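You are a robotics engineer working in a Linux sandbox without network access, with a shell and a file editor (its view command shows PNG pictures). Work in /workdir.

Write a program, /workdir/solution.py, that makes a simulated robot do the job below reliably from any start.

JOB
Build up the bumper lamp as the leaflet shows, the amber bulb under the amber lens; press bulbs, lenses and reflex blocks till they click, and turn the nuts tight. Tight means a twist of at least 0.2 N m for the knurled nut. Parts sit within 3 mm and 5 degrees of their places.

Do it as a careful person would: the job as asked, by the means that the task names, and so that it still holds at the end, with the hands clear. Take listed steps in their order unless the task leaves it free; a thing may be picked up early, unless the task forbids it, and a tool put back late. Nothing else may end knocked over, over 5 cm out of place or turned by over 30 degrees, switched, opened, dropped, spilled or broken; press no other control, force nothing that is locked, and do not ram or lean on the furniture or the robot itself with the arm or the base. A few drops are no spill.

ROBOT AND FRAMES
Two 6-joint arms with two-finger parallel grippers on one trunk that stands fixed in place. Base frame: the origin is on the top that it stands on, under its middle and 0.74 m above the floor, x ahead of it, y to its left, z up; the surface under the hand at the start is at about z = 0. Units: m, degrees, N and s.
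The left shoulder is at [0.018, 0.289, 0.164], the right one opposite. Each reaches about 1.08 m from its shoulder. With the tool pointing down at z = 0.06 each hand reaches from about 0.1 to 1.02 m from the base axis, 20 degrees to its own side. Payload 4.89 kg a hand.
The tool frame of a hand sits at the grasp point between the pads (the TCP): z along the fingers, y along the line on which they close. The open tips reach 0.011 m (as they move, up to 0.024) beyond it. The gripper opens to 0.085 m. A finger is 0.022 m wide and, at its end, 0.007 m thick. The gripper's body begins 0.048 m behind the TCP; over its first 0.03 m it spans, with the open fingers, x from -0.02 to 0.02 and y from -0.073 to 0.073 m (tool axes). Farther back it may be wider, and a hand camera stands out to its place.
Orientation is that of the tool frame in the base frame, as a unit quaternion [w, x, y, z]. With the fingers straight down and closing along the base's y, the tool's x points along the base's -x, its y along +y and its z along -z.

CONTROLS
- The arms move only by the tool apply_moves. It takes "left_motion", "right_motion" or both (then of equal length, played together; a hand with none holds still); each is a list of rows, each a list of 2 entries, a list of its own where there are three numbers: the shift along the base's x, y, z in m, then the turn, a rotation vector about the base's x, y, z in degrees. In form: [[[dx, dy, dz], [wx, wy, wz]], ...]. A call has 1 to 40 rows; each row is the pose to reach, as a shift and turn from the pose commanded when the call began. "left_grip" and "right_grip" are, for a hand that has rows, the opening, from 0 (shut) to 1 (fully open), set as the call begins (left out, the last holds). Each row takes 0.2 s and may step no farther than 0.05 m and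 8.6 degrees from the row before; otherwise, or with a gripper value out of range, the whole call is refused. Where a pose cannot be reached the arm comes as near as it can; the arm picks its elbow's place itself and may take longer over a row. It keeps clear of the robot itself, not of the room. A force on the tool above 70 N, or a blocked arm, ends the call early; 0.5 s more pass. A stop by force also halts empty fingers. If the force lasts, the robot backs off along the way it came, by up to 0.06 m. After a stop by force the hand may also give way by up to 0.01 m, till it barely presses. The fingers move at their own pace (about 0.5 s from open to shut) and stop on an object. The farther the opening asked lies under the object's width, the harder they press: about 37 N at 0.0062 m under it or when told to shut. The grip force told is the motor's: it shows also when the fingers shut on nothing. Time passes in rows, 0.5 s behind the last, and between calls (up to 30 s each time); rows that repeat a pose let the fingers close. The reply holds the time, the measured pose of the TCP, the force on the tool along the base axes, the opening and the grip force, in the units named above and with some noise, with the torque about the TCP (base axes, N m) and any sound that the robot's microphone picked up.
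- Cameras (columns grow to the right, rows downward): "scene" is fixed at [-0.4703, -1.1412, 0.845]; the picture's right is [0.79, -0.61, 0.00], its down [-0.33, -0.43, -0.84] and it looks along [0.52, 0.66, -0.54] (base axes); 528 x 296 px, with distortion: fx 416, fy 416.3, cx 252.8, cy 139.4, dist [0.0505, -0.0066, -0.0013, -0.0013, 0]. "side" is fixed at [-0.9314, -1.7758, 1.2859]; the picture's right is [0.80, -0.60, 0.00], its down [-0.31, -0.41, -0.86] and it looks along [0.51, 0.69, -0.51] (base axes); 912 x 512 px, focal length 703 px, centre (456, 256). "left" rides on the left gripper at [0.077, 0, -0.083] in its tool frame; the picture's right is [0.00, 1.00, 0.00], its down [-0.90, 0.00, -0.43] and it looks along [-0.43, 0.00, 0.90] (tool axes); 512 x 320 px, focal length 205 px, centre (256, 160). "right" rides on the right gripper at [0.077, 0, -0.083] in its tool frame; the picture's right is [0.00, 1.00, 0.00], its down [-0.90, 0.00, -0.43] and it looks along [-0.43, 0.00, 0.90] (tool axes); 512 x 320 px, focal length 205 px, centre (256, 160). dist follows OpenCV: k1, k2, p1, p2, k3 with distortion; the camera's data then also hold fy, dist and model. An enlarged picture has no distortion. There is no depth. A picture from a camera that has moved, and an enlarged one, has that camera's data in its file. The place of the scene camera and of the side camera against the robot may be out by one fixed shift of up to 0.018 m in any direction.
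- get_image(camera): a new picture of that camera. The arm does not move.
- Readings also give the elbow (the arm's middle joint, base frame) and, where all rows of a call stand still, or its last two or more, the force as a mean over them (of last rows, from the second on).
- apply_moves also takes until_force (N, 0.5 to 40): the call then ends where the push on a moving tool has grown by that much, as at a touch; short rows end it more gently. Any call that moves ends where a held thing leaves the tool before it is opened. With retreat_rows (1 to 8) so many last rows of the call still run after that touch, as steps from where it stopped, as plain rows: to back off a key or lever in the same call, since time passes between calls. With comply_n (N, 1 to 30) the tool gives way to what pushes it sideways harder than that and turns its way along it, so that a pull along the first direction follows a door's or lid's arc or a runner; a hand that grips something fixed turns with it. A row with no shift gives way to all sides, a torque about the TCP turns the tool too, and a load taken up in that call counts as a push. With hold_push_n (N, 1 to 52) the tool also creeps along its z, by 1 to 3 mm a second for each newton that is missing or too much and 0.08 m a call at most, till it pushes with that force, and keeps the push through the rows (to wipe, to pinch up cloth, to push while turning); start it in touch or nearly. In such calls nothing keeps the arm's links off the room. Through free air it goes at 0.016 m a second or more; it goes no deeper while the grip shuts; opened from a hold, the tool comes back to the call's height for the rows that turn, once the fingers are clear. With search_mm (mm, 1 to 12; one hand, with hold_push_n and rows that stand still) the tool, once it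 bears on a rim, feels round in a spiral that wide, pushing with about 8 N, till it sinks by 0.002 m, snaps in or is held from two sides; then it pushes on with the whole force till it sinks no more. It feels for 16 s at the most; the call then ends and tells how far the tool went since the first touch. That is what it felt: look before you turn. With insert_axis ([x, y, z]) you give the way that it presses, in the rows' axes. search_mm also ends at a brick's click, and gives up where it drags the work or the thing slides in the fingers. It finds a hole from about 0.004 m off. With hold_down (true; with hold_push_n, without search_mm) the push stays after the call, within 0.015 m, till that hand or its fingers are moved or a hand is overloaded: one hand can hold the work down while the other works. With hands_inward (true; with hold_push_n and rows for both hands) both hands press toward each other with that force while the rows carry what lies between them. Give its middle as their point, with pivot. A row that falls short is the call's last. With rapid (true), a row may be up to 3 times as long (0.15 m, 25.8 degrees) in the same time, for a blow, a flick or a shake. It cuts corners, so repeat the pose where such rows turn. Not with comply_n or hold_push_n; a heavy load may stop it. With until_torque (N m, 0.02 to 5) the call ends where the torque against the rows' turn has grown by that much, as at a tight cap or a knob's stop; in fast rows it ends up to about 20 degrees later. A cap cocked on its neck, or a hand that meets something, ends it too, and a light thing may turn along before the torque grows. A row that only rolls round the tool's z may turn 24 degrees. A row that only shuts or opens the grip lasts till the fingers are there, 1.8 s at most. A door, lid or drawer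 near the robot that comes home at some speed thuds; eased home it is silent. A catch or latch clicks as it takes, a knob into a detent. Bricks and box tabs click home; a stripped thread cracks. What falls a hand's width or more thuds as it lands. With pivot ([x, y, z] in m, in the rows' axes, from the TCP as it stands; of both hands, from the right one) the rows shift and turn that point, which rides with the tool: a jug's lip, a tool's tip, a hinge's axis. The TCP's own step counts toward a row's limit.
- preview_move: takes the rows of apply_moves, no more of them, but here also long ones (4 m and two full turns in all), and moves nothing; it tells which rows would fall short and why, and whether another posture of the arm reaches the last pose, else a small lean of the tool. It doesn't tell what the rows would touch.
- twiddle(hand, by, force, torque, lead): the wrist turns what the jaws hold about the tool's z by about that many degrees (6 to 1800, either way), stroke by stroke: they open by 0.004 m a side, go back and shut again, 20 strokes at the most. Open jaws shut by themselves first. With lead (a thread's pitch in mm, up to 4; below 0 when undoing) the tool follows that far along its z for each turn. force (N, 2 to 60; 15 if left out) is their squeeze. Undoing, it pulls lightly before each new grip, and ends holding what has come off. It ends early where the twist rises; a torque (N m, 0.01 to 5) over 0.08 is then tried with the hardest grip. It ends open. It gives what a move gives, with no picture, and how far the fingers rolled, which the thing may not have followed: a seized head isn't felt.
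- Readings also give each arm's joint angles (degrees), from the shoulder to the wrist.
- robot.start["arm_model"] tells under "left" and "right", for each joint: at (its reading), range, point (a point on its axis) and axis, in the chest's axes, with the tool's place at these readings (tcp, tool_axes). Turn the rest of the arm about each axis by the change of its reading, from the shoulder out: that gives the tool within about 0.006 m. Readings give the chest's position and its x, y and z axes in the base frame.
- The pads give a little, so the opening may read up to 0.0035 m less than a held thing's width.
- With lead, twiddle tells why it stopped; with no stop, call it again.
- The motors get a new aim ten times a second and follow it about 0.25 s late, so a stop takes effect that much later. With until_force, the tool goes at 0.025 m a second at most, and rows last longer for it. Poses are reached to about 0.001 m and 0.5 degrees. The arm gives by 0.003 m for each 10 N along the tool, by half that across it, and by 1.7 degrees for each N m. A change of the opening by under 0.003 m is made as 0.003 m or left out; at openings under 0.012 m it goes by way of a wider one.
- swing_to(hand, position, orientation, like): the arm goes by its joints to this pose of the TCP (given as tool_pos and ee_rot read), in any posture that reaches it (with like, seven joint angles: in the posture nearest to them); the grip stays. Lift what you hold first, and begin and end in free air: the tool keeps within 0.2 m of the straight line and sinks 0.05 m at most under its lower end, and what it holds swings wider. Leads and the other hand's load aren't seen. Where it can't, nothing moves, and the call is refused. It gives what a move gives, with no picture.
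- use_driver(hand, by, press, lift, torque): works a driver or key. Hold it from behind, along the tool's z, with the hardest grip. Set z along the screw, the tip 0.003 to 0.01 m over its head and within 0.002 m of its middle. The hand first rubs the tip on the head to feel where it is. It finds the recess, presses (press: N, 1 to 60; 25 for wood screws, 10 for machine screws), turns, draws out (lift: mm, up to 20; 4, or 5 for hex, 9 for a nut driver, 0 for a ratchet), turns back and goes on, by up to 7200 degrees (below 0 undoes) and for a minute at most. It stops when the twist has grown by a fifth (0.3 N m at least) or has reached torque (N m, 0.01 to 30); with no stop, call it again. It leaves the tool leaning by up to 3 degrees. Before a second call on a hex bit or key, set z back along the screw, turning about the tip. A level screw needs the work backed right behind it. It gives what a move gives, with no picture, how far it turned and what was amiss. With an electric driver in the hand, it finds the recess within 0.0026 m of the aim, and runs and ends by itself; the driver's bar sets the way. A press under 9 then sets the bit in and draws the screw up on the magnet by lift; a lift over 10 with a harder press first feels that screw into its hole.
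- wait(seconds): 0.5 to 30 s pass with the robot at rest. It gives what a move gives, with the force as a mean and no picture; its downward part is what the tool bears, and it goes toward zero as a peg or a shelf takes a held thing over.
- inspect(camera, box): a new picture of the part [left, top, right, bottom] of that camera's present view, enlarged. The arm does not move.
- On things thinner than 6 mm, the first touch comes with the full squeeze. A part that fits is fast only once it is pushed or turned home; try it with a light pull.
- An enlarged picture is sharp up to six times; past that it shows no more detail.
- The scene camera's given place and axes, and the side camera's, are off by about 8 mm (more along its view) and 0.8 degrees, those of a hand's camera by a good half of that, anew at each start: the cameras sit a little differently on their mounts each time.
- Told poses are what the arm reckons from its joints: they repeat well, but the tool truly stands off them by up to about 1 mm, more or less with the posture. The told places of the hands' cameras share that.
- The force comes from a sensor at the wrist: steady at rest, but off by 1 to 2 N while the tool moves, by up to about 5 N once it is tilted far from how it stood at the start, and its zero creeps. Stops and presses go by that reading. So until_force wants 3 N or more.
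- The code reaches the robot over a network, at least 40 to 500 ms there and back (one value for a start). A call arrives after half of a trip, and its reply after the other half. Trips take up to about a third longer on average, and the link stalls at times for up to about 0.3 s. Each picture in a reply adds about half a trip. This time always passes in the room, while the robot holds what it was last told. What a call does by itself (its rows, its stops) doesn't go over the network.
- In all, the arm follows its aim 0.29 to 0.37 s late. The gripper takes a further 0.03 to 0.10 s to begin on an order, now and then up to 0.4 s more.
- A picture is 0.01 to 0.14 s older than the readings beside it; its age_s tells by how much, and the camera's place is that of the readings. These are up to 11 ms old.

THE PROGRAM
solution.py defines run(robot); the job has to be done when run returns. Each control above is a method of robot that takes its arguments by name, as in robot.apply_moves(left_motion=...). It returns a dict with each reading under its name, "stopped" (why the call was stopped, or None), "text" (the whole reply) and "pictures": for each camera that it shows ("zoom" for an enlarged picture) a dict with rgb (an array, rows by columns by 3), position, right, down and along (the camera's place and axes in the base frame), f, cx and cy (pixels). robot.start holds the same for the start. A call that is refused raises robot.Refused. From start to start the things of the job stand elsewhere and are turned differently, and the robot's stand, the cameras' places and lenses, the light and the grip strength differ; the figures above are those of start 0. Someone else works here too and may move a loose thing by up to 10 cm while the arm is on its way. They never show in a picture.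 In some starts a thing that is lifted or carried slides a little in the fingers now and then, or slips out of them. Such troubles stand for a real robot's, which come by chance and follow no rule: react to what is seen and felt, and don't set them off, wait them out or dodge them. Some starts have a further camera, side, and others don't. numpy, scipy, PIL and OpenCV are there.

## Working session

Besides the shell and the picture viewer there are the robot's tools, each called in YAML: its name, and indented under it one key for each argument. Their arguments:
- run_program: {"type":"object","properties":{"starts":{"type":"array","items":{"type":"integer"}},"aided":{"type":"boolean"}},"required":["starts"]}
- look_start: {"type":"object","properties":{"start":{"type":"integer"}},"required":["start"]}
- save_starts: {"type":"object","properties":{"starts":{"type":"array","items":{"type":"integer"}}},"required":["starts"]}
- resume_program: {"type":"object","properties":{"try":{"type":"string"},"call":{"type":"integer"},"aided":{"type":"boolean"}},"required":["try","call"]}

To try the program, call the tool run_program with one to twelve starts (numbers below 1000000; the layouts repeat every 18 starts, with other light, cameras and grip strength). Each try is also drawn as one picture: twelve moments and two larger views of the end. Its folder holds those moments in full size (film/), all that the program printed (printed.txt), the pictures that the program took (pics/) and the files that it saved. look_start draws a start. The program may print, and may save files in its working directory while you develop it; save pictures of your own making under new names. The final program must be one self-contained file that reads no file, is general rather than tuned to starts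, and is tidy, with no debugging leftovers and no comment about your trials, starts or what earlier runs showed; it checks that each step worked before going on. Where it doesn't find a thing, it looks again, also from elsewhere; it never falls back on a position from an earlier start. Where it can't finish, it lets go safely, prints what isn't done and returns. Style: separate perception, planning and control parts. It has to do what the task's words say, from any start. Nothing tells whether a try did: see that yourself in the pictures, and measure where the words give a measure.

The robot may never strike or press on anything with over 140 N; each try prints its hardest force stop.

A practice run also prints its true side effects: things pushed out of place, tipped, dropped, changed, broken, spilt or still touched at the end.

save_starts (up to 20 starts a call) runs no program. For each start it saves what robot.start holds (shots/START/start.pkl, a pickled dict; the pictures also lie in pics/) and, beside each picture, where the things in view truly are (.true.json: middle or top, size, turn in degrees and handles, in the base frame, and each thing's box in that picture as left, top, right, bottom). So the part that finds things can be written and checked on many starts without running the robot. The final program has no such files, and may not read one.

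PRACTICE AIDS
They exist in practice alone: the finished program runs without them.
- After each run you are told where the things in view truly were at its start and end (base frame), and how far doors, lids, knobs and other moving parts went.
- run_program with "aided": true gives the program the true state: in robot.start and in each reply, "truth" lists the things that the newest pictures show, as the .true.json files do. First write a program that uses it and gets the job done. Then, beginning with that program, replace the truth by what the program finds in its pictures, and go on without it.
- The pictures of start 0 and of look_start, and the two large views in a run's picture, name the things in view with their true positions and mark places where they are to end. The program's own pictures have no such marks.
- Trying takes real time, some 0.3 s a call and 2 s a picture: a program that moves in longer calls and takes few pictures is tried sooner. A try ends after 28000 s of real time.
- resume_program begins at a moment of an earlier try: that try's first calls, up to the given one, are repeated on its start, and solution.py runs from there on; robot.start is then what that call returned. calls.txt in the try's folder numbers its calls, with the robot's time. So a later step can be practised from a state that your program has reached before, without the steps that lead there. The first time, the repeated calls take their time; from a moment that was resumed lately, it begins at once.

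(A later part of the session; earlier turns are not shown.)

run_program:
  starts: [3,8,4]
  aided: true

```text
start 3: the program ran to its end; ended at 1772 s after 595 calls; force stops 0; side effects: none; picture: runs/022_start3/film.png
truly, at the start (base frame, m): chrome reflector middle [0.435, 0.647, 0.01], turned 13.0 degrees; chrome reflector middle [0.254, 0.727, 0.01], turned -81.0 degrees; chrome reflector middle [0.397, 0.502, 0.01], turned 20.0 degrees; lamp bezel middle [0.37, 0.25, 0.018], turned -90.0 degrees; amber bulb middle [0.319, 0.461, 0.01], turned 167.0 degrees; clear bulb middle [0.22, 0.528, 0.01], turned -76.0 degrees; clear bulb middle [0.332, 0.694, 0.01], turned -131.0 degrees; amber lamp lens middle [0.337, -0.154, 0.022], turned 156.0 degrees; red lamp lens middle [0.238, -0.048, 0.022], turned 72.0 degrees; white lamp lens middle [0.021, -0.193, 0.022], turned -81.0 degrees; red reflex block middle [0.265, -0.254, 0.013], turned 46.0 degrees; red reflex block middle [0.328, -0.03, 0.013], turned -86.0 degrees; knurled nut middle [0.44, 0.031, 0.008], turned -35.0 degrees; knurled nut middle [0.25, 0.027, 0.008], turned -6.0 degrees; leaflet middle [0.592, 0.18, 0.133], turned -96.0 degrees; bulb stand middle [0.315, 0.57, 0.008], turned -90.0 degrees
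truly, at the end (base frame, m): chrome reflector middle [0.25, 0.249, 0.034], turned 90.0 degrees; chrome reflector middle [0.25, 0.314, 0.034], turned -90.0 degrees; chrome reflector middle [0.25, 0.186, 0.034], turned 90.0 degrees; lamp bezel middle [0.25, 0.251, 0.036], turned 90.0 degrees; amber bulb middle [0.25, 0.314, 0.049], turned -91.0 degrees; clear bulb middle [0.25, 0.25, 0.049], turned -90.0 degrees; clear bulb middle [0.25, 0.186, 0.049], turned -90.0 degrees; amber lamp lens middle [0.25, 0.314, 0.051], turned -90.0 degrees; red lamp lens middle [0.25, 0.25, 0.051], turned -90.0 degrees; white lamp lens middle [0.25, 0.186, 0.051], turned -90.0 degrees; red reflex block middle [0.25, 0.359, 0.037], turned 90.0 degrees; red reflex block middle [0.25, 0.141, 0.037], turned 89.0 degrees; knurled nut middle [0.25, 0.4, 0.049], turned 13.0 degrees; knurled nut middle [0.25, 0.1, 0.05], turned 20.0 degrees
While fitting the white lens: the white lens would not go into its seat.
While fitting the white lens: the white lens would not go into its seat.
While fitting the amber lens: the amber lens is not where it was.
The lamp is built up.

start 8: the simulator could not run this start; take another

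start 4: the program ran to its end; ended at 1704 s after 547 calls; force stops 0; side effects: none; picture: runs/022_start4/film.png
truly, at the start (base frame, m): chrome reflector middle [0.335, 0.663, 0.01], turned -67.0 degrees; chrome reflector middle [0.237, 0.58, 0.01], turned -91.0 degrees; chrome reflector middle [0.19, 0.468, 0.01], turned -87.0 degrees; lamp bezel middle [0.362, 0.199, 0.017], turned 100.0 degrees; amber bulb middle [0.384, 0.525, 0.01], turned -68.0 degrees; clear bulb middle [0.102, 0.535, 0.01], turned -162.0 degrees; clear bulb middle [0.431, 0.427, 0.01], turned 50.0 degrees; amber lamp lens middle [0.296, -0.316, 0.022], turned 129.0 degrees; red lamp lens middle [0.297, -0.204, 0.022], turned 121.0 degrees; white lamp lens middle [0.056, -0.161, 0.022], turned 115.0 degrees; red reflex block middle [0.395, -0.334, 0.013], turned 75.0 degrees; red reflex block middle [0.117, -0.064, 0.013], turned 175.0 degrees; knurled nut middle [0.261, -0.081, 0.008], turned 61.0 degrees; knurled nut middle [0.556, -0.093, 0.008], turned -79.0 degrees; bulb stand middle [0.315, 0.47, 0.008], turned -90.0 degrees; leaflet middle [0.592, 0.225, 0.133], turned -89.0 degrees
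truly, at the end (base frame, m): chrome reflector middle [0.25, 0.086, 0.034], turned 90.0 degrees; chrome reflector middle [0.25, 0.15, 0.034], turned -90.0 degrees; chrome reflector middle [0.25, 0.213, 0.034], turned -90.0 degrees; lamp bezel middle [0.25, 0.149, 0.036], turned -90.0 degrees; amber bulb middle [0.25, 0.214, 0.049], turned -91.0 degrees; clear bulb middle [0.25, 0.15, 0.049], turned -89.0 degrees; amber lamp lens middle [0.25, 0.214, 0.051], turned -90.0 degrees; red lamp lens middle [0.25, 0.15, 0.051], turned -90.0 degrees; white lamp lens middle [0.25, 0.086, 0.051], turned 90.0 degrees; red reflex block middle [0.25, 0.259, 0.037], turned -90.0 degrees; red reflex block middle [0.25, 0.041, 0.037], turned 90.0 degrees; knurled nut middle [0.25, 0.0, 0.05], turned -91.0 degrees; knurled nut middle [0.25, 0.3, 0.049], turned 1.0 degrees
While fitting the reflector: the left arm was stopped: stopped in row 4 (left hand): the held thing left the tool; the commanded pose is now the measured one.
While fitting the reflector: the reflector slipped out of the fingers.
While fitting the white lens: the white lens is not where it was.
The lamp is built up.
```

```bash
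cd /workdir && ls runs | tail -5 && cat runs/022_start3/log.txt | cut -c1-190
```

```text
020_start3
021_start1
022_start3
022_start4
022_start8
  68 #39 calibration right [4.4 0.1 11.5 0.4 -0.3 -0.1] [250.3 249.6 0.4 0.0 0.1 90.1] 6
  68 #39 (white red amber)
  98 #53 calibration left [0.5 -2.4 -0.0 -0.5 0.4 -0.6] [249.7 250.5 -0.2 0.1 0.1 90.3] 6
  98 #53 (white red amber)
 101 #53 leaflet (0.85 [594.4 179.9 0.2 0.1 -0.1 -95.8])
 103 #53 bezel (0.86 [370.7 250.8 16.9 -1.8 -2.7 90.2])
 106 #53 parts box (0.6 [648.7 -270.5 -1.4 0.1 0.0 94.3])
 107 #53 bulb stand (0.6 [314.3 571.1 -0.3 0.0 0.0 90.3])
 109 #53 bezel rest (0.66 [370.7 249.7 -0.2 0.0 -0.0 90.3])
 117 #54 spot [0.32 0.468 0.012] (amber bulb 0.624 0.9208 [318.2 462.1 9.8 -66.9 65.5 47.5])
 121 #56 spot [0.3182 0.4621 0.009763] (amber bulb 0.5283 0.95 [318.6 461.3 9.8 -67.1 -84.1 -97.7])
 128 #58 spot [0.3186 0.4613 0.009845] (amber bulb 0.5042 0.8917 [317.6 461.1 9.9 -67.7 65.2 50.8])
 166 #58 fallen (amber bulb 0.5288 0.9181 [317.8 461.7 9.9 -67.9 64.6 49.4])
 166 #58 ADD amber bulb [317.8 461.7 9.9 -67.9 64.6 49.4] [-0.9674 -0.2533 0.00235] (amber bulb [-1.206 0.7407 -0.06951] 167 90)
 184 #59 spot [0.4 0.508 0.012] (reflector 0.586 1 [395.9 503.2 10.4 -0.0 -0.1 20.0])
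 190 #62 spot [0.3959 0.5032 0.01037] (reflector 0.6989 1 [395.8 503.0 9.9 0.0 0.0 20.0])
 190 #62 ADD reflector [395.8 503.0 9.9 0.0 0.0 20.0] [-0.0008183 0.0002358 1] (chrome reflector [-1.242 0.9872 -0.06595] 20 0)
 193 #63 spot [0.212 0.528 0.012] (clear bulb 0.9376 0.9417 [218.6 528.4 10.1 23.7 -86.7 -1.1])
 193 #63 ADD clear bulb [218.6 528.4 10.1 23.7 -86.7 -1.1] [0.9611 0.2761 0.0013] (clear bulb [-1.357 0.3961 0.1304] -76 90)
 198 #65 spot [0.336 -0.156 0.012] (amber lens 0.8942 1 [336.9 -153.6 22.2 23.7 114.8 114.4])
 198 #65 ADD amber lens [336.9 -153.6 22.2 23.7 114.8 114.4] [0.001987 1 -0.003686] (amber lamp lens [-0.1268 0.4224 0.1893] 156 90)
 200 #66 spot [0.236 -0.048 0.012] (red lens 0.9542 1 [237.5 -48.5 22.2 76.7 55.9 55.9])
 200 #66 ADD red lens [237.5 -48.5 22.2 76.7 55.9 55.9] [-0.001551 1 0.001444] (red lamp lens [-0.4834 -0.5327 0.2435] 72 90)
 202 #67 spot [0.268 -0.256 0.012] (reflex block 0.7446 1 [265.4 -254.3 13.1 0.0 -0.1 46.3])
 202 #67 ADD reflex block [265.4 -254.3 13.1 0.0 -0.1 46.3] [0.001967 -0.0006061 1] (red reflex block [0.4382 -0.2877 0.06001] 46 0)
 204 #68 spot [0.328 -0.028 0.012] (reflex block 0.9086 1 [327.7 -29.6 12.6 0.1 -0.2 94.6])
 204 #68 ADD reflex block [327.7 -29.6 12.6 0.1 -0.2 94.6] [0.003517 -0.00145 1] (red reflex block [-0.2876 0.3636 -0.4143] -86 0)
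 209 #70 spot [1.11e-16 -0.208 0.012] (white lens 0.6347 0.5875 [35.6 -189.8 21.8 64.5 76.3 76.2])
 214 #72 spot [0.03555 -0.1898 0.02178] (white lens 0.7292 1 [21.4 -192.8 22.6 64.7 76.1 76.4])
 214 #72 ADD white lens [21.4 -192.8 22.6 64.7 76.1 76.4] [0.003977 1 0.0007242] (white lamp lens [0.4493 0.1805 0.6297] -81 90)
 221 #74 spot [0.252 0.732 0.012] (reflector 0.4164 1 [251.0 727.6 10.4 0.1 0.0 99.9])
 225 #76 spot [0.251 0.7276 0.01036] (reflector 0.6955 1 [252.8 727.6 10.7 0.1 -0.0 99.4])
 225 #76 ADD reflector [252.8 727.6 10.7 0.1 -0.0 99.4] [0.001931 0.0007553 1] (chrome reflector [-1.247 0.6421 0.6511] -81 0)
 229 #77 spot [0.324 0.7 0.012] (clear bulb 0.9083 1 [331.4 694.7 10.0 -104.2 21.2 90.9])
 229 #77 ADD clear bulb [331.4 694.7 10.0 -104.2 21.2 90.9] [-0.9519 -0.3056 -0.02025] (clear bulb [-0.5819 0.7419 0.03522] -131 90)
 234 #79 spot [0.432 0.648 0.012] (reflector 0.6619 1 [434.4 647.4 10.5 -0.1 -0.1 13.7])
 234 #79 ADD reflector [434.4 647.4 10.5 -0.1 -0.1 13.7] [0.002379 -0.001766 1] (chrome reflector [-0.6048 0.3805 0.492] 13 0)
 238 #81 spot [0.44 0.032 0.012] (nut 0.8907 1 [440.0 30.8 7.7 -0.0 0.0 -0.9])
 238 #81 ADD nut [440.0 30.8 7.7 -0.0 0.0 -0.9] [-0.0008675 -0.0005067 1] (knurled nut [0.02568 -0.214 -0.3317] -35 0)
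 241 #83 spot [0.252 0.028 0.012] (nut 0.8701 1 [250.7 27.3 7.6 -0.0 0.0 -1.0])
 241 #83 ADD nut [250.7 27.3 7.6 -0.0 0.0 -1.0] [-0.0006674 -4.264e-05 1] (knurled nut [0.6521 0.2558 -0.3798] -6 0)
 241 #83 STATE None
 241 #83 ===== reflector -64
 241 #83 leg reflector (left True 0.3448 0.006 [0.0 0.0 21.7 0.0 180.0 0.0] [250.0 186.5 34.2 0.1 0.1 90.3])
 246 #85 refit reflector 0.7242 1 [-0.2 -0.1 0.9 0.1 -0.2 0.0]
 248 #87 down False [0.1 0.1 -0.1 0.2 0.2 -0.1]
 249 #88 shut 0.0348 0.035
 256 #91 in hand 0.7063 0.8833 [-0.2 0.6 -0.3 0.1 0.0 -0.0]
 259 #93 entry [0.5 -0.5 17.4 -0.1 -0.1 0.4]
 265 #94 pushed [0.4 -0.3 0.9 0.0 -0.0 -0.1] [1.2 -0.1 0.4]
 265 #94 inserted False [0.4 -0.3 0.9 0.0 -0.0 -0.1]
 268 #97 seated 0.741 0.9167 [0.2 -0.1 1.9 0.1 -0.6 0.1]
 268 #97 STATE None
 268 #97 ===== reflector 0
 268 #97 leg reflector (left True 0.4545 0.006 [0.0 0.0 21.7 180.0 0.0 0.0] [249.8 250.5 34.1 0.1 0.1 90.3])
 272 #99 refit reflector 0.7153 1 [0.4 -0.2 0.5 0.0 0.4 -0.1]
 275 #101 down False [0.3 0.5 0.1 0.4 0.1 0.2]
 276 #102 shut 0.0352 0.035
 291 #106 in hand 0.7163 0.8833 [0.6 -0.1 -0.1 -0.0 0.0 -0.2]
 294 #108 entry [0.1 -0.5 16.6 -0.3 -0.1 -0.0]
 299 #109 pushed [0.5 0.3 0.8 -0.3 -0.1 -0.0] [1.2 0.2 0.3]
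 299 #109 inserted False [0.5 0.3 0.8 -0.3 -0.1 -0.0]
 302 #112 seated 0.7488 0.9125 [0.3 0.1 1.7 0.2 -0.1 0.2]
 302 #112 STATE None
 302 #112 ===== reflector 64
 304 #112 leg reflector (left False 10.55 0.006 [0.0 0.0 21.7 180.0 0.0 0.0] [480.0 -140.0 10.2 0.0 -0.0 129.4])
 308 #114 refit reflector 0.7631 1 [0.3 0.5 0.1 -0.2 -0.0 0.1]
 310 #116 down False [0.3 0.2 0.1 0.2 -0.1 0.2]
 311 #117 shut 0.0352 0.035
 327 #120 in hand 0.7817 0.8792 [0.4 0.1 0.7 -0.1 -0.0 0.0]
 332 #123 set down True [0.0 -0.1 -0.1 -0.2 -0.2 0.0]
 334 #125 leg reflector (right True 1.27 0.006 [0.0 0.0 21.7 0.0 180.0 0.0] [249.5 314.5 34.1 0.1 0.1 90.3])
 350 #130 refit reflector 0.7713 1 [0.7 -1.4 0.5 0.1 0.1 0.0]
 353 #132 down False [-0.3 -0.4 -0.5 0.1 -0.1 0.2]
 354 #133 shut 0.0348 0.035
 361 #136 in hand 0.8077 0.8833 [-0.2 -0.6 -0.0 -0.0 0.0 -0.2]
 364 #138 entry [-0.1 -0.2 17.4 -0.4 0.0 -0.1]
 369 #139 pushed [-0.0 0.2 -0.2 0.2 -0.3 -0.0] [0.1 0.8 4]
 369 #139 inserted False [-0.0 0.2 -0.2 0.2 -0.3 -0.0]
 372 #142 seated 0.8539 0.9167 [0.0 0.4 0.1 0.0 -0.2 -0.1]
 372 #142 STATE None
 372 #142 ===== clear bulb -64
 374 #142 leg clear bulb (left True 3.542 0.006 [-15.1 -4.8 23.8 -21.7 138.6 7.9] [250.1 186.5 50.4 0.1 0.1 90.3])
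 390 #146 refit clear bulb 0.9322 0.9167 [-0.3 -0.4 0.8 -1.7 3.0 -0.4]
 393 #148 down False [-0.1 -0.1 -0.1 -0.3 0.0 -0.1]
 395 #149 shut 0.0192 0.02
 405 #152 in hand 0.701 0.5792 [-0.6 0.5 3.3 0.4 -0.0 0.4]
 408 #154 entry [0.7 0.2 11.5 0.3 0.0 0.1]
 412 #155 pushed [-0.0 0.1 6.2 0.3 0.2 0.0] [-2.2 -0.5 0.3]
 415 #156 pushed [-0.1 0.4 -0.7 -0.0 -0.0 -0.0] [-2.3 -0.3 3.9]
 415 #156 inserted False [-0.1 0.4 -0.7 -0.0 -0.0 -0.0]
 422 #160 seated 0.6875 0.8083 [-0.6 -0.1 2.6 -0.1 1.8 -0.1]
 426 #162 touch [0.0 -0.0 1.0 0.3 -0.1 0.1]
 430 #163 press 25 [0.2 -0.5 1.0 -0.2 -0.2 0.2] -1
 437 #164 press 40 [0.5 -0.1 -0.1 -0.2 -0.1 0.1] 0
 438 #165 STATE None
 438 #165 ===== clear bulb 0
 439 #165 leg clear bulb (left False 13.9 0.006 [17.7 5.1 0.2 9.8 -69.5 14.0] [420.0 500.0 10.0 -23.7 -90.6 -47.8])
 443 #167 refit clear bulb 0.9395 0.9042 [-0.1 0.7 0.7 -1.1 -0.3 0.1]
 446 #169 down False [-0.1 0.0 0.1 0.1 -0.2 -0.1]
 447 #170 shut 0.0192 0.02
 453 #173 in hand 0.9627 0.5375 [0.5 -0.0 -0.2 0.4 0.0 0.2]
 460 #176 set down True [0.5 0.3 1.5 -0.5 -0.1 0.5]
 462 #178 leg clear bulb (left True 3.374 0.006 [14.2 4.1 25.0 165.6 23.3 -52.2] [249.8 250.5 50.3 -0.1 0.1 -89.7])
 469 #181 refit clear bulb 0.94 0.9083 [0.4 -0.1 0.8 -1.0 1.0 0.4]
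 471 #183 down False [-0.0 0.0 -0.3 -0.1 0.3 0.1]
 472 #184 shut 0.0192 0.02
 481 #187 in hand 0.7408 0.575 [-1.3 0.8 3.0 0.3 -0.0 0.3]
 483 #189 entry [-0.3 -0.4 11.7 -0.1 -0.1 0.0]
 486 #190 pushed [0.3 -0.0 7.0 -0.1 -0.1 0.0] [-2.7 -0.3 1.3]
 487 #191 pushed [0.4 -0.2 7.0 0.1 -0.1 -0.0] [-2.4 -0.6 0.3]
 487 #191 inserted False [0.4 -0.2 7.0 0.1 -0.1 -0.0]
 490 #193 in hand 0.7282 0.5542 [0.1 -0.4 -0.8 -0.0 0.0 -0.2]
 491 #195 entry [0.0 0.2 11.8 0.1 -0.1 0.1]
 494 #196 pushed [0.4 -0.0 -0.1 0.4 -0.1 0.1] [-2.9 -0.6 7.5]
 494 #196 inserted False [0.4 -0.0 -0.1 0.4 -0.1 0.1]
 505 #201 seated 0.7361 0.8042 [0.8 -0.3 3.1 0.6 -2.0 0.4]
 509 #203 touch [0.6 0.0 1.0 0.1 -0.1 -0.1]
 513 #204 press 25 [0.7 0.1 -0.2 0.1 -0.1 -0.1] 0
 515 #205 STATE None
 515 #205 ===== amber bulb 64
 515 #205 leg amber bulb (left True 3.729 0.006 [-15.3 -4.0 23.8 -17.9 139.0 6.5] [249.5 314.5 50.3 0.1 0.1 90.3])
 523 #208 refit amber bulb 0.5958 0.9125 [-0.1 -0.6 -0.1 -0.1 0.2 -0.6]
 526 #210 down False [0.0 0.1 0.1 0.1 -0.1 0.2]
 527 #211 shut 0.0192 0.02
 536 #214 in hand 0.5686 0.5667 [-0.7 0.2 1.0 -0.2 -0.0 -0.3]
 539 #216 entry [-0.1 -0.0 12.3 -0.2 -0.1 -0.2]
 545 #217 pushed [0.4 0.1 0.3 0.0 0.0 -0.2] [-2.8 0.3 1.7]
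 545 #217 inserted False [0.4 0.1 0.3 0.0 0.0 -0.2]
 555 #222 seated 0.5547 0.6375 [-0.8 -1.3 -1.0 0.6 2.1 -0.3]
 560 #224 touch [0.4 -0.1 1.0 -0.2 0.0 0.1]
 564 #225 press 25 [0.2 -0.4 -0.2 -0.2 0.0 0.1] 0
 565 #226 STATE None
 565 #226 ===== white lens -64
 569 #228 refit white lens 0.6729 1 [0.6 0.4 -0.6 -0.2 -0.0 -0.1]
 569 #228 ripple white lens 1 0.0007859
 575 #231 refit white lens 0.7358 1 [-0.7 -0.2 0.3 -0.0 0.1 0.1]
 575 #231 ripple white lens -1 0.0179
 578 #231 leg white lens (right False 12.43 0.006 [0.0 14.6 12.2 97.5 97.5 -45.5] [120.0 -140.0 26.8 -0.0 -0.0 -90.0])
 600 #237 refit white lens 0.9864 1 [-0.2 0.0 0.5 -0.0 0.1 -0.1]
 603 #239 down False [-0.7 0.2 -0.1 -0.1 -0.1 -0.0]
 604 #240 shut 0.0599 0.06
 614 #243 in hand 0.9262 0.775 [0.2 0.3 0.2 0.0 0.0 0.1]
 621 #246 set down True [-0.2 -0.2 0.8 0.0 -0.1 -0.1]
 623 #248 leg white lens (left True 0.6176 0.006 [-0.0 0.0 22.2 180.0 -0.0 0.0] [250.1 186.5 50.6 -0.1 0.1 -89.7])
 638 #254 refit white lens 0.886 1 [-1.6 0.2 2.0 -0.2 -0.0 0.1]
 640 #256 down False [0.5 -0.2 0.1 0.0 0.0 -0.1]
 641 #257 shut 0.0429 0.0432
 645 #260 in hand 0.8273 0.75 [0.6 0.7 0.1 0.1 -0.0 -0.1]
 652 #263 entry [-0.9 -0.2 9.5 -0.1 -0.2 -0.1]
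 655 #264 pushed [0.0 -0.6 6.9 -0.0 0.0 -0.1] [0 -0.7 -0.6]
 658 #265 pushed [-0.4 -0.4 3.5 -0.2 -0.1 -0.1] [0.4 -3.5 0.3]
 658 #265 inserted False [-0.4 -0.4 3.5 -0.2 -0.1 -0.1]
 661 #267 in hand 0.8315 0.8458 [0.2 0.2 0.3 -0.1 0.0 -0.0]
 668 #270 entry [-0.0 -0.3 10.2 -0.1 -0.1 0.0]
 671 #271 pushed [0.5 -0.2 7.8 0.4 0.0 0.2] [0.1 -0.4 0.3]
 673 #272 pushed [0.4 -0.4 7.6 0.2 0.2 0.2] [0.3 -0.6 0.1]
 686 #273 searched [-0.2 -2.5 3.5 1.4 0.4 0.0]
 686 #273 inserted False [-0.2 -2.5 3.5 1.4 0.4 0.0]
 689 #275 in hand 0.823 0.8167 [-0.0 -0.2 -0.3 -0.1 0.0 -0.1]
 696 #278 entry [-0.1 0.3 9.3 0.0 -0.1 0.1]
 700 #279 pushed [0.1 -0.4 3.9 -0.1 0.4 0.1] [-0.4 -0.2 1.5]
 702 #280 pushed [0.2 -0.4 3.8 0.0 0.4 0.1] [-1.9 -1.7 2.3]
 718 #281 searched [-1.1 -0.7 3.5 1.2 -0.8 1.2]
 718 #281 inserted False [-1.1 -0.7 3.5 1.2 -0.8 1.2]
 721 #283 in hand 0.8266 0.7542 [0.8 0.0 -0.1 -0.1 0.0 0.0]
 729 #286 entry [0.0 -0.1 9.8 -0.1 -0.1 -0.3]
 734 #287 pushed [-0.2 -0.8 3.8 0.4 0.3 0.2] [-0.8 -0.7 2.6]
 737 #288 pushed [-0.3 -0.3 4.0 -0.1 0.0 0.2] [-0.9 -0.8 2.7]
 765 #289 searched [-2.2 -3.3 4.4 2.3 -1.8 -0.3]
 765 #289 inserted False [-2.2 -3.3 4.4 2.3 -1.8 -0.3]
 767 #290 TROUBLE the white lens would not go into its seat
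 768 #290 leg white lens (left False 8.642 0.006 [-1.6 0.9 22.3 -179.9 0.3 0.0] [80.0 160.0 26.8 -0.0 -0.0 90.5])
 778 #293 in hand 0.4977 0.7833 [-0.4 -1.1 0.5 0.1 0.0 -0.0]
 783 #296 set down True [0.1 -0.7 3.5 0.0 -0.3 -0.0]
 786 #300 refit white lens 0.8596 1 [-0.7 -3.5 0.6 0.0 0.5 -0.3]
 786 #300 ripple white lens 1 0.03569
 786 #300 leg white lens (left True 0.2767 0.006 [-0.0 0.0 22.2 180.0 -0.0 0.0] [250.1 186.5 50.6 -0.1 0.1 -89.7])
 790 #302 refit white lens 0.6839 1 [-0.5 0.3 -0.0 0.1 -0.4 0.0]
 793 #304 down False [0.2 -0.1 -0.1 -0.2 -0.3 0.4]
 794 #305 shut 0.0429 0.0432
 805 #309 in hand 0.8192 0.75 [0.8 0.6 -1.4 0.1 -0.0 -0.1]
 812 #312 entry [0.0 0.2 10.5 -0.1 -0.2 -0.0]
 816 #313 pushed [0.0 -0.9 3.4 -0.0 0.2 -0.0] [0.4 -0.1 0.8]
 819 #314 pushed [-0.1 -0.8 3.5 -0.0 0.2 -0.0] [0.3 -0.7 1.2]
 819 #314 inserted False [-0.1 -0.8 3.5 -0.0 0.2 -0.0]
 822 #316 in hand 0.8288 0.7542 [0.3 0.1 -0.2 0.0 -0.0 -0.1]
 829 #319 entry [-0.4 0.1 9.5 -0.0 0.1 0.1]
 832 #320 pushed [0.0 -1.0 7.0 -0.1 0.1 -0.0] [0.4 0 -0.5]
 836 #321 pushed [-0.3 -0.6 3.9 -0.5 0.1 0.1] [0.1 -3.1 0.6]
 856 #322 searched [-0.7 -0.2 4.2 -0.7 -0.2 -0.1]
 856 #322 inserted False [-0.7 -0.2 4.2 -0.7 -0.2 -0.1]
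 859 #324 in hand 0.827 0.7875 [0.2 0.0 -0.1 -0.0 0.0 -0.1]
 867 #327 entry [-0.1 0.3 10.0 0.1 0.3 -0.0]
 870 #328 pushed [0.2 -0.8 7.5 0.4 -0.2 -0.0] [0.1 -0.2 1.4]
 874 #329 pushed [-0.4 -0.9 3.7 0.2 0.2 -0.0] [0 -1 1.7]
 903 #330 searched [1.6 -0.9 3.6 0.2 1.9 -0.2]
 903 #330 inserted False [1.6 -0.9 3.6 0.2 1.9 -0.2]
 905 #332 in hand 0.7569 0.8458 [0.8 0.3 -0.1 -0.1 0.0 0.0]
 912 #335 entry [0.1 -0.1 10.0 0.2 0.0 -0.1]
 915 #336 pushed [0.2 -0.7 4.8 -0.3 0.4 -0.1] [-1.3 -0.1 2.8]
 917 #337 pushed [-0.2 -0.8 4.6 0.0 0.0 -0.1] [-0.5 -0.3 3.5]
 940 #338 searched [-2.2 -1.8 4.1 0.4 -0.7 -0.1]
 940 #338 inserted False [-2.2 -1.8 4.1 0.4 -0.7 -0.1]
 942 #339 TROUBLE the white lens would not go into its seat
 943 #339 leg white lens (left False 8.651 0.006 [-2.0 1.1 20.3 -180.0 0.3 0.0] [80.0 160.0 26.8 -0.0 -0.0 89.7])
 954 #342 in hand 0.4201 0.8 [-0.8 -1.0 0.9 -0.0 0.0 -0.2]
 960 #345 set down True [0.8 -0.5 4.0 -0.2 -0.4 0.1]
 965 #349 refit white lens 0.8627 1 [-1.2 -1.6 0.7 0.1 0.5 -0.3]
 965 #349 ripple white lens 1 0.03367
 966 #349 leg white lens (left True 0.2835 0.006 [-0.0 0.0 22.2 180.0 -0.0 0.0] [250.1 186.5 50.6 -0.1 0.1 -89.7])
 969 #351 refit white lens 0.644 1 [-0.4 -0.2 -0.3 0.0 -0.4 0.1]
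 972 #353 down False [-0.0 -0.1 0.5 -0.2 -0.1 0.3]
 973 #354 shut 0.0433 0.0432
 985 #358 in hand 0.8365 0.8167 [0.7 0.8 -1.2 0.1 -0.0 -0.1]
 993 #361 entry [0.2 0.7 10.4 -0.2 -0.2 0.1]
 996 #362 pushed [-0.0 -0.7 6.5 -0.0 -0.0 -0.0] [-0.6 -0.3 -0.7]
1000 #363 pushed [-0.3 -0.7 3.4 -0.1 -0.1 -0.0] [-0.4 -1.4 1]
1000 #363 inserted False [-0.3 -0.7 3.4 -0.1 -0.1 -0.0]
1002 #365 in hand 0.809 0.7458 [0.1 -0.2 0.2 -0.0 0.0 -0.1]
1010 #368 entry [0.3 -0.0 9.7 0.2 0.1 -0.4]
1014 #369 pushed [0.3 -0.4 3.5 -0.1 0.3 0.1] [0.1 -0.6 2.3]
1017 #370 pushed [0.1 -0.4 3.5 0.0 0.1 0.1] [0.2 -1.3 2.3]
1046 #371 searched [-1.0 -2.0 2.8 1.6 -1.1 1.1]
1046 #371 inserted False [-1.0 -2.0 2.8 1.6 -1.1 1.1]
1055 #376 seated 0.8476 0.8792 [0.3 -0.3 3.4 0.1 -1.4 0.7]
1059 #378 touch [0.6 -0.5 1.3 0.0 0.1 -0.0]
1061 #379 press 25 [1.1 -0.7 1.2 0.0 0.1 -0.0] -1
1065 #380 press 40 [0.6 -0.5 -0.0 0.3 -0.1 -0.0] 0
1066 #381 STATE None
1066 #381 ===== red lens 0
1067 #383 refit red lens 0.7754 1 [0.5 0.3 -0.4 0.2 0.2 -0.1]
1067 #383 ripple red lens 1 0.1303
1071 #383 leg red lens (right False 11.65 0.006 [0.0 13.4 13.4 100.8 100.8 -41.8] [180.0 -80.0 26.8 -0.0 -0.0 -90.0])
1089 #388 refit red lens 0.9684 1 [0.8 -0.7 0.6 -0.0 -0.1 -0.0]
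1092 #390 down False [0.6 -0.2 0.1 0.0 0.1 0.1]
1093 #391 shut 0.0599 0.06
1106 #395 in hand 0.8466 0.7875 [0.5 -0.0 0.9 -0.0 0.0 0.0]
1114 #398 set down True [-0.0 0.1 1.0 -0.0 0.3 0.1]
1116 #400 leg red lens (left True 0.5035 0.006 [-0.0 0.0 22.2 180.0 -0.0 0.0] [249.8 250.5 50.6 -0.1 0.1 -89.7])
1134 #406 refit red lens 0.9556 1 [-1.3 -0.0 1.2 -0.2 -0.1 0.3]
1136 #408 down False [0.2 0.2 -0.1 -0.1 -0.0 -0.2]
1138 #409 shut 0.0429 0.0432
1144 #412 in hand 0.7791 0.7917 [-0.2 0.8 0.2 0.2 -0.0 -0.1]
1150 #415 entry [-0.2 -0.3 10.5 -0.1 -0.1 0.0]
1154 #416 pushed [0.3 -0.3 2.5 0.2 -0.0 0.0] [0 0 1.6]
1154 #416 inserted False [0.3 -0.3 2.5 0.2 -0.0 0.0]
1164 #421 seated 0.8936 0.6292 [-0.6 0.0 1.3 0.6 0.2 -0.3]
1168 #423 touch [-0.4 0.4 1.2 -0.1 0.1 -0.0]
1171 #424 press 25 [0.5 0.1 1.1 -0.1 0.1 -0.0] -1
1176 #425 press 40 [0.7 -0.1 -0.1 -0.1 -0.1 -0.0] 0
1177 #426 STATE None
1177 #426 ===== amber lens 64
1180 #428 refit amber lens 0.7428 1 [-0.3 -0.1 -0.0 0.1 -0.1 -0.1]
1180 #428 ripple amber lens 1 0.1058
1184 #428 leg amber lens (right False 12.16 0.006 [0.0 13.4 13.4 100.8 100.8 -41.8] [340.0 -160.0 26.8 -0.0 -0.0 -150.0])
1200 #433 refit amber lens 0.8978 1 [1.0 -0.3 0.7 0.1 -0.1 -0.1]
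1202 #435 down False [-0.1 -0.0 0.1 0.2 0.2 0.0]
1204 #436 shut 0.0599 0.06
1209 #439 in hand 0.3904 0.6958 [-10.6 0.5 9.9 0.0 -0.0 0.0]
1216 #442 set down True [0.2 0.5 1.1 -0.1 0.1 0.1]
1218 #444 leg amber lens (right True 1.087 0.006 [-0.0 0.0 22.2 180.0 -0.0 0.0] [249.5 314.5 50.6 0.1 0.1 90.3])
1221 #446 refit amber lens 0.1839 0.8958 [-4.6 11.4 0.1 0.0 0.0 -0.0]
1221 #446 TROUBLE the amber lens is not where it was
1225 #449 spot [0.336 -0.148 0.012] (amber lens 0.8532 1 [331.7 -144.1 27.5 0.4 0.3 30.0])
1225 #449 ADD amber lens [331.7 -144.1 27.5 0.4 0.3 30.0] [-0.003471 0.007591 1] (amber lamp lens [0.7011 -0.1053 0.5441] -150 0)
1227 #451 refit amber lens 0.8598 1 [0.3 -0.2 0.2 -0.1 -0.1 -0.1]
1227 #451 ripple amber lens 1 0.03459
1227 #451 leg amber lens (right True 1.094 0.006 [-0.0 0.0 22.2 0.0 180.0 0.0] [249.5 314.5 50.6 0.1 0.1 90.3])
1229 #453 refit amber lens 0.9393 1 [-0.4 0.2 0.3 -0.2 -0.2 0.0]
1232 #455 down False [0.4 -0.3 0.8 0.2 -0.1 -0.1]
1233 #456 shut 0.0429 0.0432
1240 #459 in hand 0.8331 0.7875 [0.4 -0.7 1.4 0.2 -0.0 -0.1]
1247 #462 entry [-0.6 -0.1 10.1 0.0 0.1 -0.0]
1251 #463 pushed [0.3 0.4 1.5 -0.0 -0.2 0.3] [0.3 -1.4 9.4]
1251 #463 inserted False [0.3 0.4 1.5 -0.0 -0.2 0.3]
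1257 #467 seated 0.8502 0.625 [-0.8 0.6 1.1 0.4 -0.8 -0.1]
1261 #469 touch [0.2 -0.1 0.9 0.1 0.3 0.2]
1266 #470 press 25 [0.0 -0.8 0.6 0.2 0.0 0.2] -1
1272 #471 press 40 [0.1 -1.6 -0.4 -0.3 0.3 0.3] 0
1273 #472 STATE None
1273 #472 ===== reflex block -109
1279 #475 refit reflex block 0.945 1 [0.9 -0.9 1.2 -0.2 0.0 -0.0]
1279 #475 ripple reflex block 1 0.1285
1279 #475 leg reflex block (left True 1.11 0.006 [5.0 0.0 23.2 0.0 180.0 0.0] [250.3 141.5 36.9 -0.1 0.1 -89.7])
1294 #479 refit reflex block 0.88 1 [-1.0 0.3 -0.3 0.4 0.1 0.2]
1296 #481 down False [0.1 -0.2 -0.0 0.1 0.1 0.0]
1298 #482 shut 0.0429 0.0432
1308 #486 in hand 0.9224 0.7708 [-0.2 -0.4 -0.5 0.1 -0.0 -0.1]
1313 #489 entry [0.1 0.1 10.2 0.4 -0.1 0.2]
1316 #490 pushed [0.3 -0.7 4.8 0.2 -0.1 0.2] [1.1 0 0.9]
1319 #491 pushed [0.2 -0.7 4.6 0.0 -0.2 0.0] [0.7 -0.3 1.4]
1319 #491 inserted False [0.2 -0.7 4.6 0.0 -0.2 0.0]
1321 #493 in hand 0.9308 0.7708 [0.4 0.1 0.3 0.0 -0.0 -0.0]
1327 #496 entry [0.5 -0.1 9.6 -0.1 0.2 0.2]
1330 #497 pushed [-0.3 -0.1 1.8 -0.2 -0.0 0.0] [0.6 -0.1 1.2]
1330 #497 inserted False [-0.3 -0.1 1.8 -0.2 -0.0 0.0]
1336 #502 seated 0.7984 0.6708 [0.6 2.4 -2.1 -0.6 -0.1 0.3]
1339 #504 touch [-0.2 0.4 1.4 0.0 0.0 -0.1]
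1341 #505 press 25 [0.6 -0.3 1.2 0.0 0.0 -0.1] -1
1345 #506 press 40 [0.7 -0.1 0.2 0.0 0.0 -0.1] 0
1345 #507 STATE None
1345 #507 ===== reflex block 109
1347 #509 refit reflex block 0.7907 1 [-0.8 0.6 0.2 -0.0 0.1 -0.1]
1347 #509 ripple reflex block 1 0.1032
1348 #509 leg reflex block (right True 1.725 0.006 [5.0 0.0 23.2 180.0 0.0 0.0] [249.3 359.5 36.8 0.1 0.1 90.3])
1363 #513 refit reflex block 0.6959 1 [1.1 -0.4 0.5 -0.1 0.0 -0.4]
1365 #515 down False [0.4 -0.2 0.2 -0.1 -0.2 0.0]
1366 #516 shut 0.0429 0.0432
1374 #519 in hand 0.9151 0.6208 [-1.1 0.2 -0.0 0.0 0.0 -0.1]
1381 #522 entry [0.5 0.3 10.4 0.3 -0.5 -0.1]
1384 #523 pushed [-0.1 0.5 1.7 0.0 -0.1 -0.1] [-1.1 -0.4 8.6]
1384 #523 inserted False [-0.1 0.5 1.7 0.0 -0.1 -0.1]
1392 #528 seated 0.8943 0.475 [0.2 1.2 0.8 -0.0 -0.0 0.2]
1396 #530 touch [0.5 -0.2 0.9 -0.1 0.2 0.0]
1400 #531 press 25 [0.3 -0.1 0.8 0.0 -0.2 0.0] -1
1407 #532 press 40 [-0.0 -0.3 -0.5 0.2 -0.4 0.0] 0
1408 #533 STATE None
1408 #533 ===== bezel 0
1408 #533 leg bezel (left True 1.955 0.006 [35.0 0.0 16.5 180.0 0.0 0.0] [249.8 250.5 35.8 -0.1 0.1 -89.7])
1429 #538 refit bezel 0.6178 0.7375 [-0.6 0.9 0.4 -0.1 -7.4 -0.0]
1429 #538 leg bezel (left True 2.324 0.006 [35.0 0.0 16.5 180.0 0.0 0.0] [249.8 250.5 35.8 -0.1 0.1 -89.7])
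1431 #540 refit bezel 0.8458 0.7208 [0.1 -0.2 -0.2 -0.5 8.9 -0.0]
1431 #540 leg bezel (left True 1.937 0.006 [35.0 0.0 16.5 180.0 0.0 0.0] [249.8 250.5 35.8 -0.1 0.1 -89.7])
1433 #542 refit bezel 0.6184 0.7333 [-0.5 -0.3 0.4 0.4 -7.4 0.0]
1433 #542 leg bezel (left True 2.209 0.006 [35.0 0.0 16.5 180.0 0.0 0.0] [249.8 250.5 35.8 -0.1 0.1 -89.7])
1435 #544 refit bezel 0.8413 0.7375 [0.5 0.3 -0.0 -0.5 8.7 -0.0]
1435 #544 leg bezel (left True 1.934 0.006 [35.0 0.0 16.5 180.0 0.0 0.0] [249.8 250.5 35.8 -0.1 0.1 -89.7])
1437 #546 refit bezel 0.7243 0.7333 [-0.1 -0.1 -1.0 0.3 -3.9 0.0]
1440 #548 down False [-0.3 -0.6 0.5 0.2 -0.1 0.1]
1442 #549 shut 0.0585 0.058
1454 #553 in hand 0.7672 0.45 [0.1 0.5 -0.6 0.0 0.0 0.0]
1460 #556 entry [-0.0 0.2 27.7 0.2 0.2 0.1]
1469 #557 pushed [0.1 -0.2 1.6 0.0 0.2 0.1] [1.5 -0.2 1.7]
1469 #557 inserted False [0.1 -0.2 1.6 0.0 0.2 0.1]
1472 #560 seated 0.6948 0.3708 [-1.0 -0.0 1.2 1.1 -0.0 0.2]
1472 #560 STATE None
1472 #560 ===== nut -150
1474 #560 leg nut (left True 0.9787 0.006 [0.0 0.0 20.0 90.0 -155.9 -0.0] [250.5 100.5 56.2 0.0 0.1 30.3])
1477 #562 refit nut 0.8931 1 [-0.9 -0.1 0.9 -0.0 -0.0 0.3]
1479 #564 down False [0.3 -0.3 -0.4 0.2 -0.3 0.1]
1481 #565 shut 0.0255 0.0255
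1485 #568 in hand 0.7137 0.575 [0.0 0.7 -0.9 -0.0 -0.0 -0.0]
1487 #570 entry [0.3 0.9 11.7 -0.1 -0.1 -0.1]
1490 #571 pushed [-1.0 -0.0 1.0 -0.1 -0.1 0.1] [1 0.2 0.5]
1490 #571 inserted False [-1.0 -0.0 1.0 -0.1 -0.1 0.1]
1552 #572 twiddle None 900 [250.8 99.9 73.0 -125.7 -127.2 1.1]
1627 #573 twiddle None 900 [250.9 99.7 69.7 -125.8 -126.8 2.0]
1658 #574 twiddle the twist at the wrist rose to the torque asked for 378 [250.7 99.9 67.5 -79.5 -159.9 -0.0]
1659 #575 STATE None
1659 #575 ===== nut 150
1659 #575 leg nut (right True 2.212 0.006 [0.0 0.0 20.0 46.6 -173.9 -0.0] [249.1 400.5 56.1 0.0 0.1 60.3])
1669 #580 refit nut 0.8687 1 [0.0 -0.6 1.3 -0.0 0.0 -1.2]
1670 #582 down False [0.3 0.2 0.2 0.2 -0.4 0.0]
1671 #583 shut 0.0255 0.0255
1675 #586 in hand 0.8292 0.5625 [1.6 -0.5 0.2 0.0 -0.0 0.0]
1677 #588 entry [0.1 -0.1 10.7 -0.3 -0.1 0.3]
1679 #589 pushed [0.6 -0.3 0.6 0.1 0.2 -0.1] [0.8 0.1 0.1]
1679 #589 inserted False [0.6 -0.3 0.6 0.1 0.2 -0.1]
1712 #590 twiddle None 900 [250.0 399.9 74.9 127.9 -126.5 -1.3]
1768 #591 twiddle None 900 [250.1 399.8 72.4 128.4 -125.8 -1.6]
1818 #592 twiddle the twist at the wrist rose to the torque asked for 351 [250.0 399.9 71.6 121.0 -133.0 -1.1]
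1819 #593 STATE None
1829 #595 END
```

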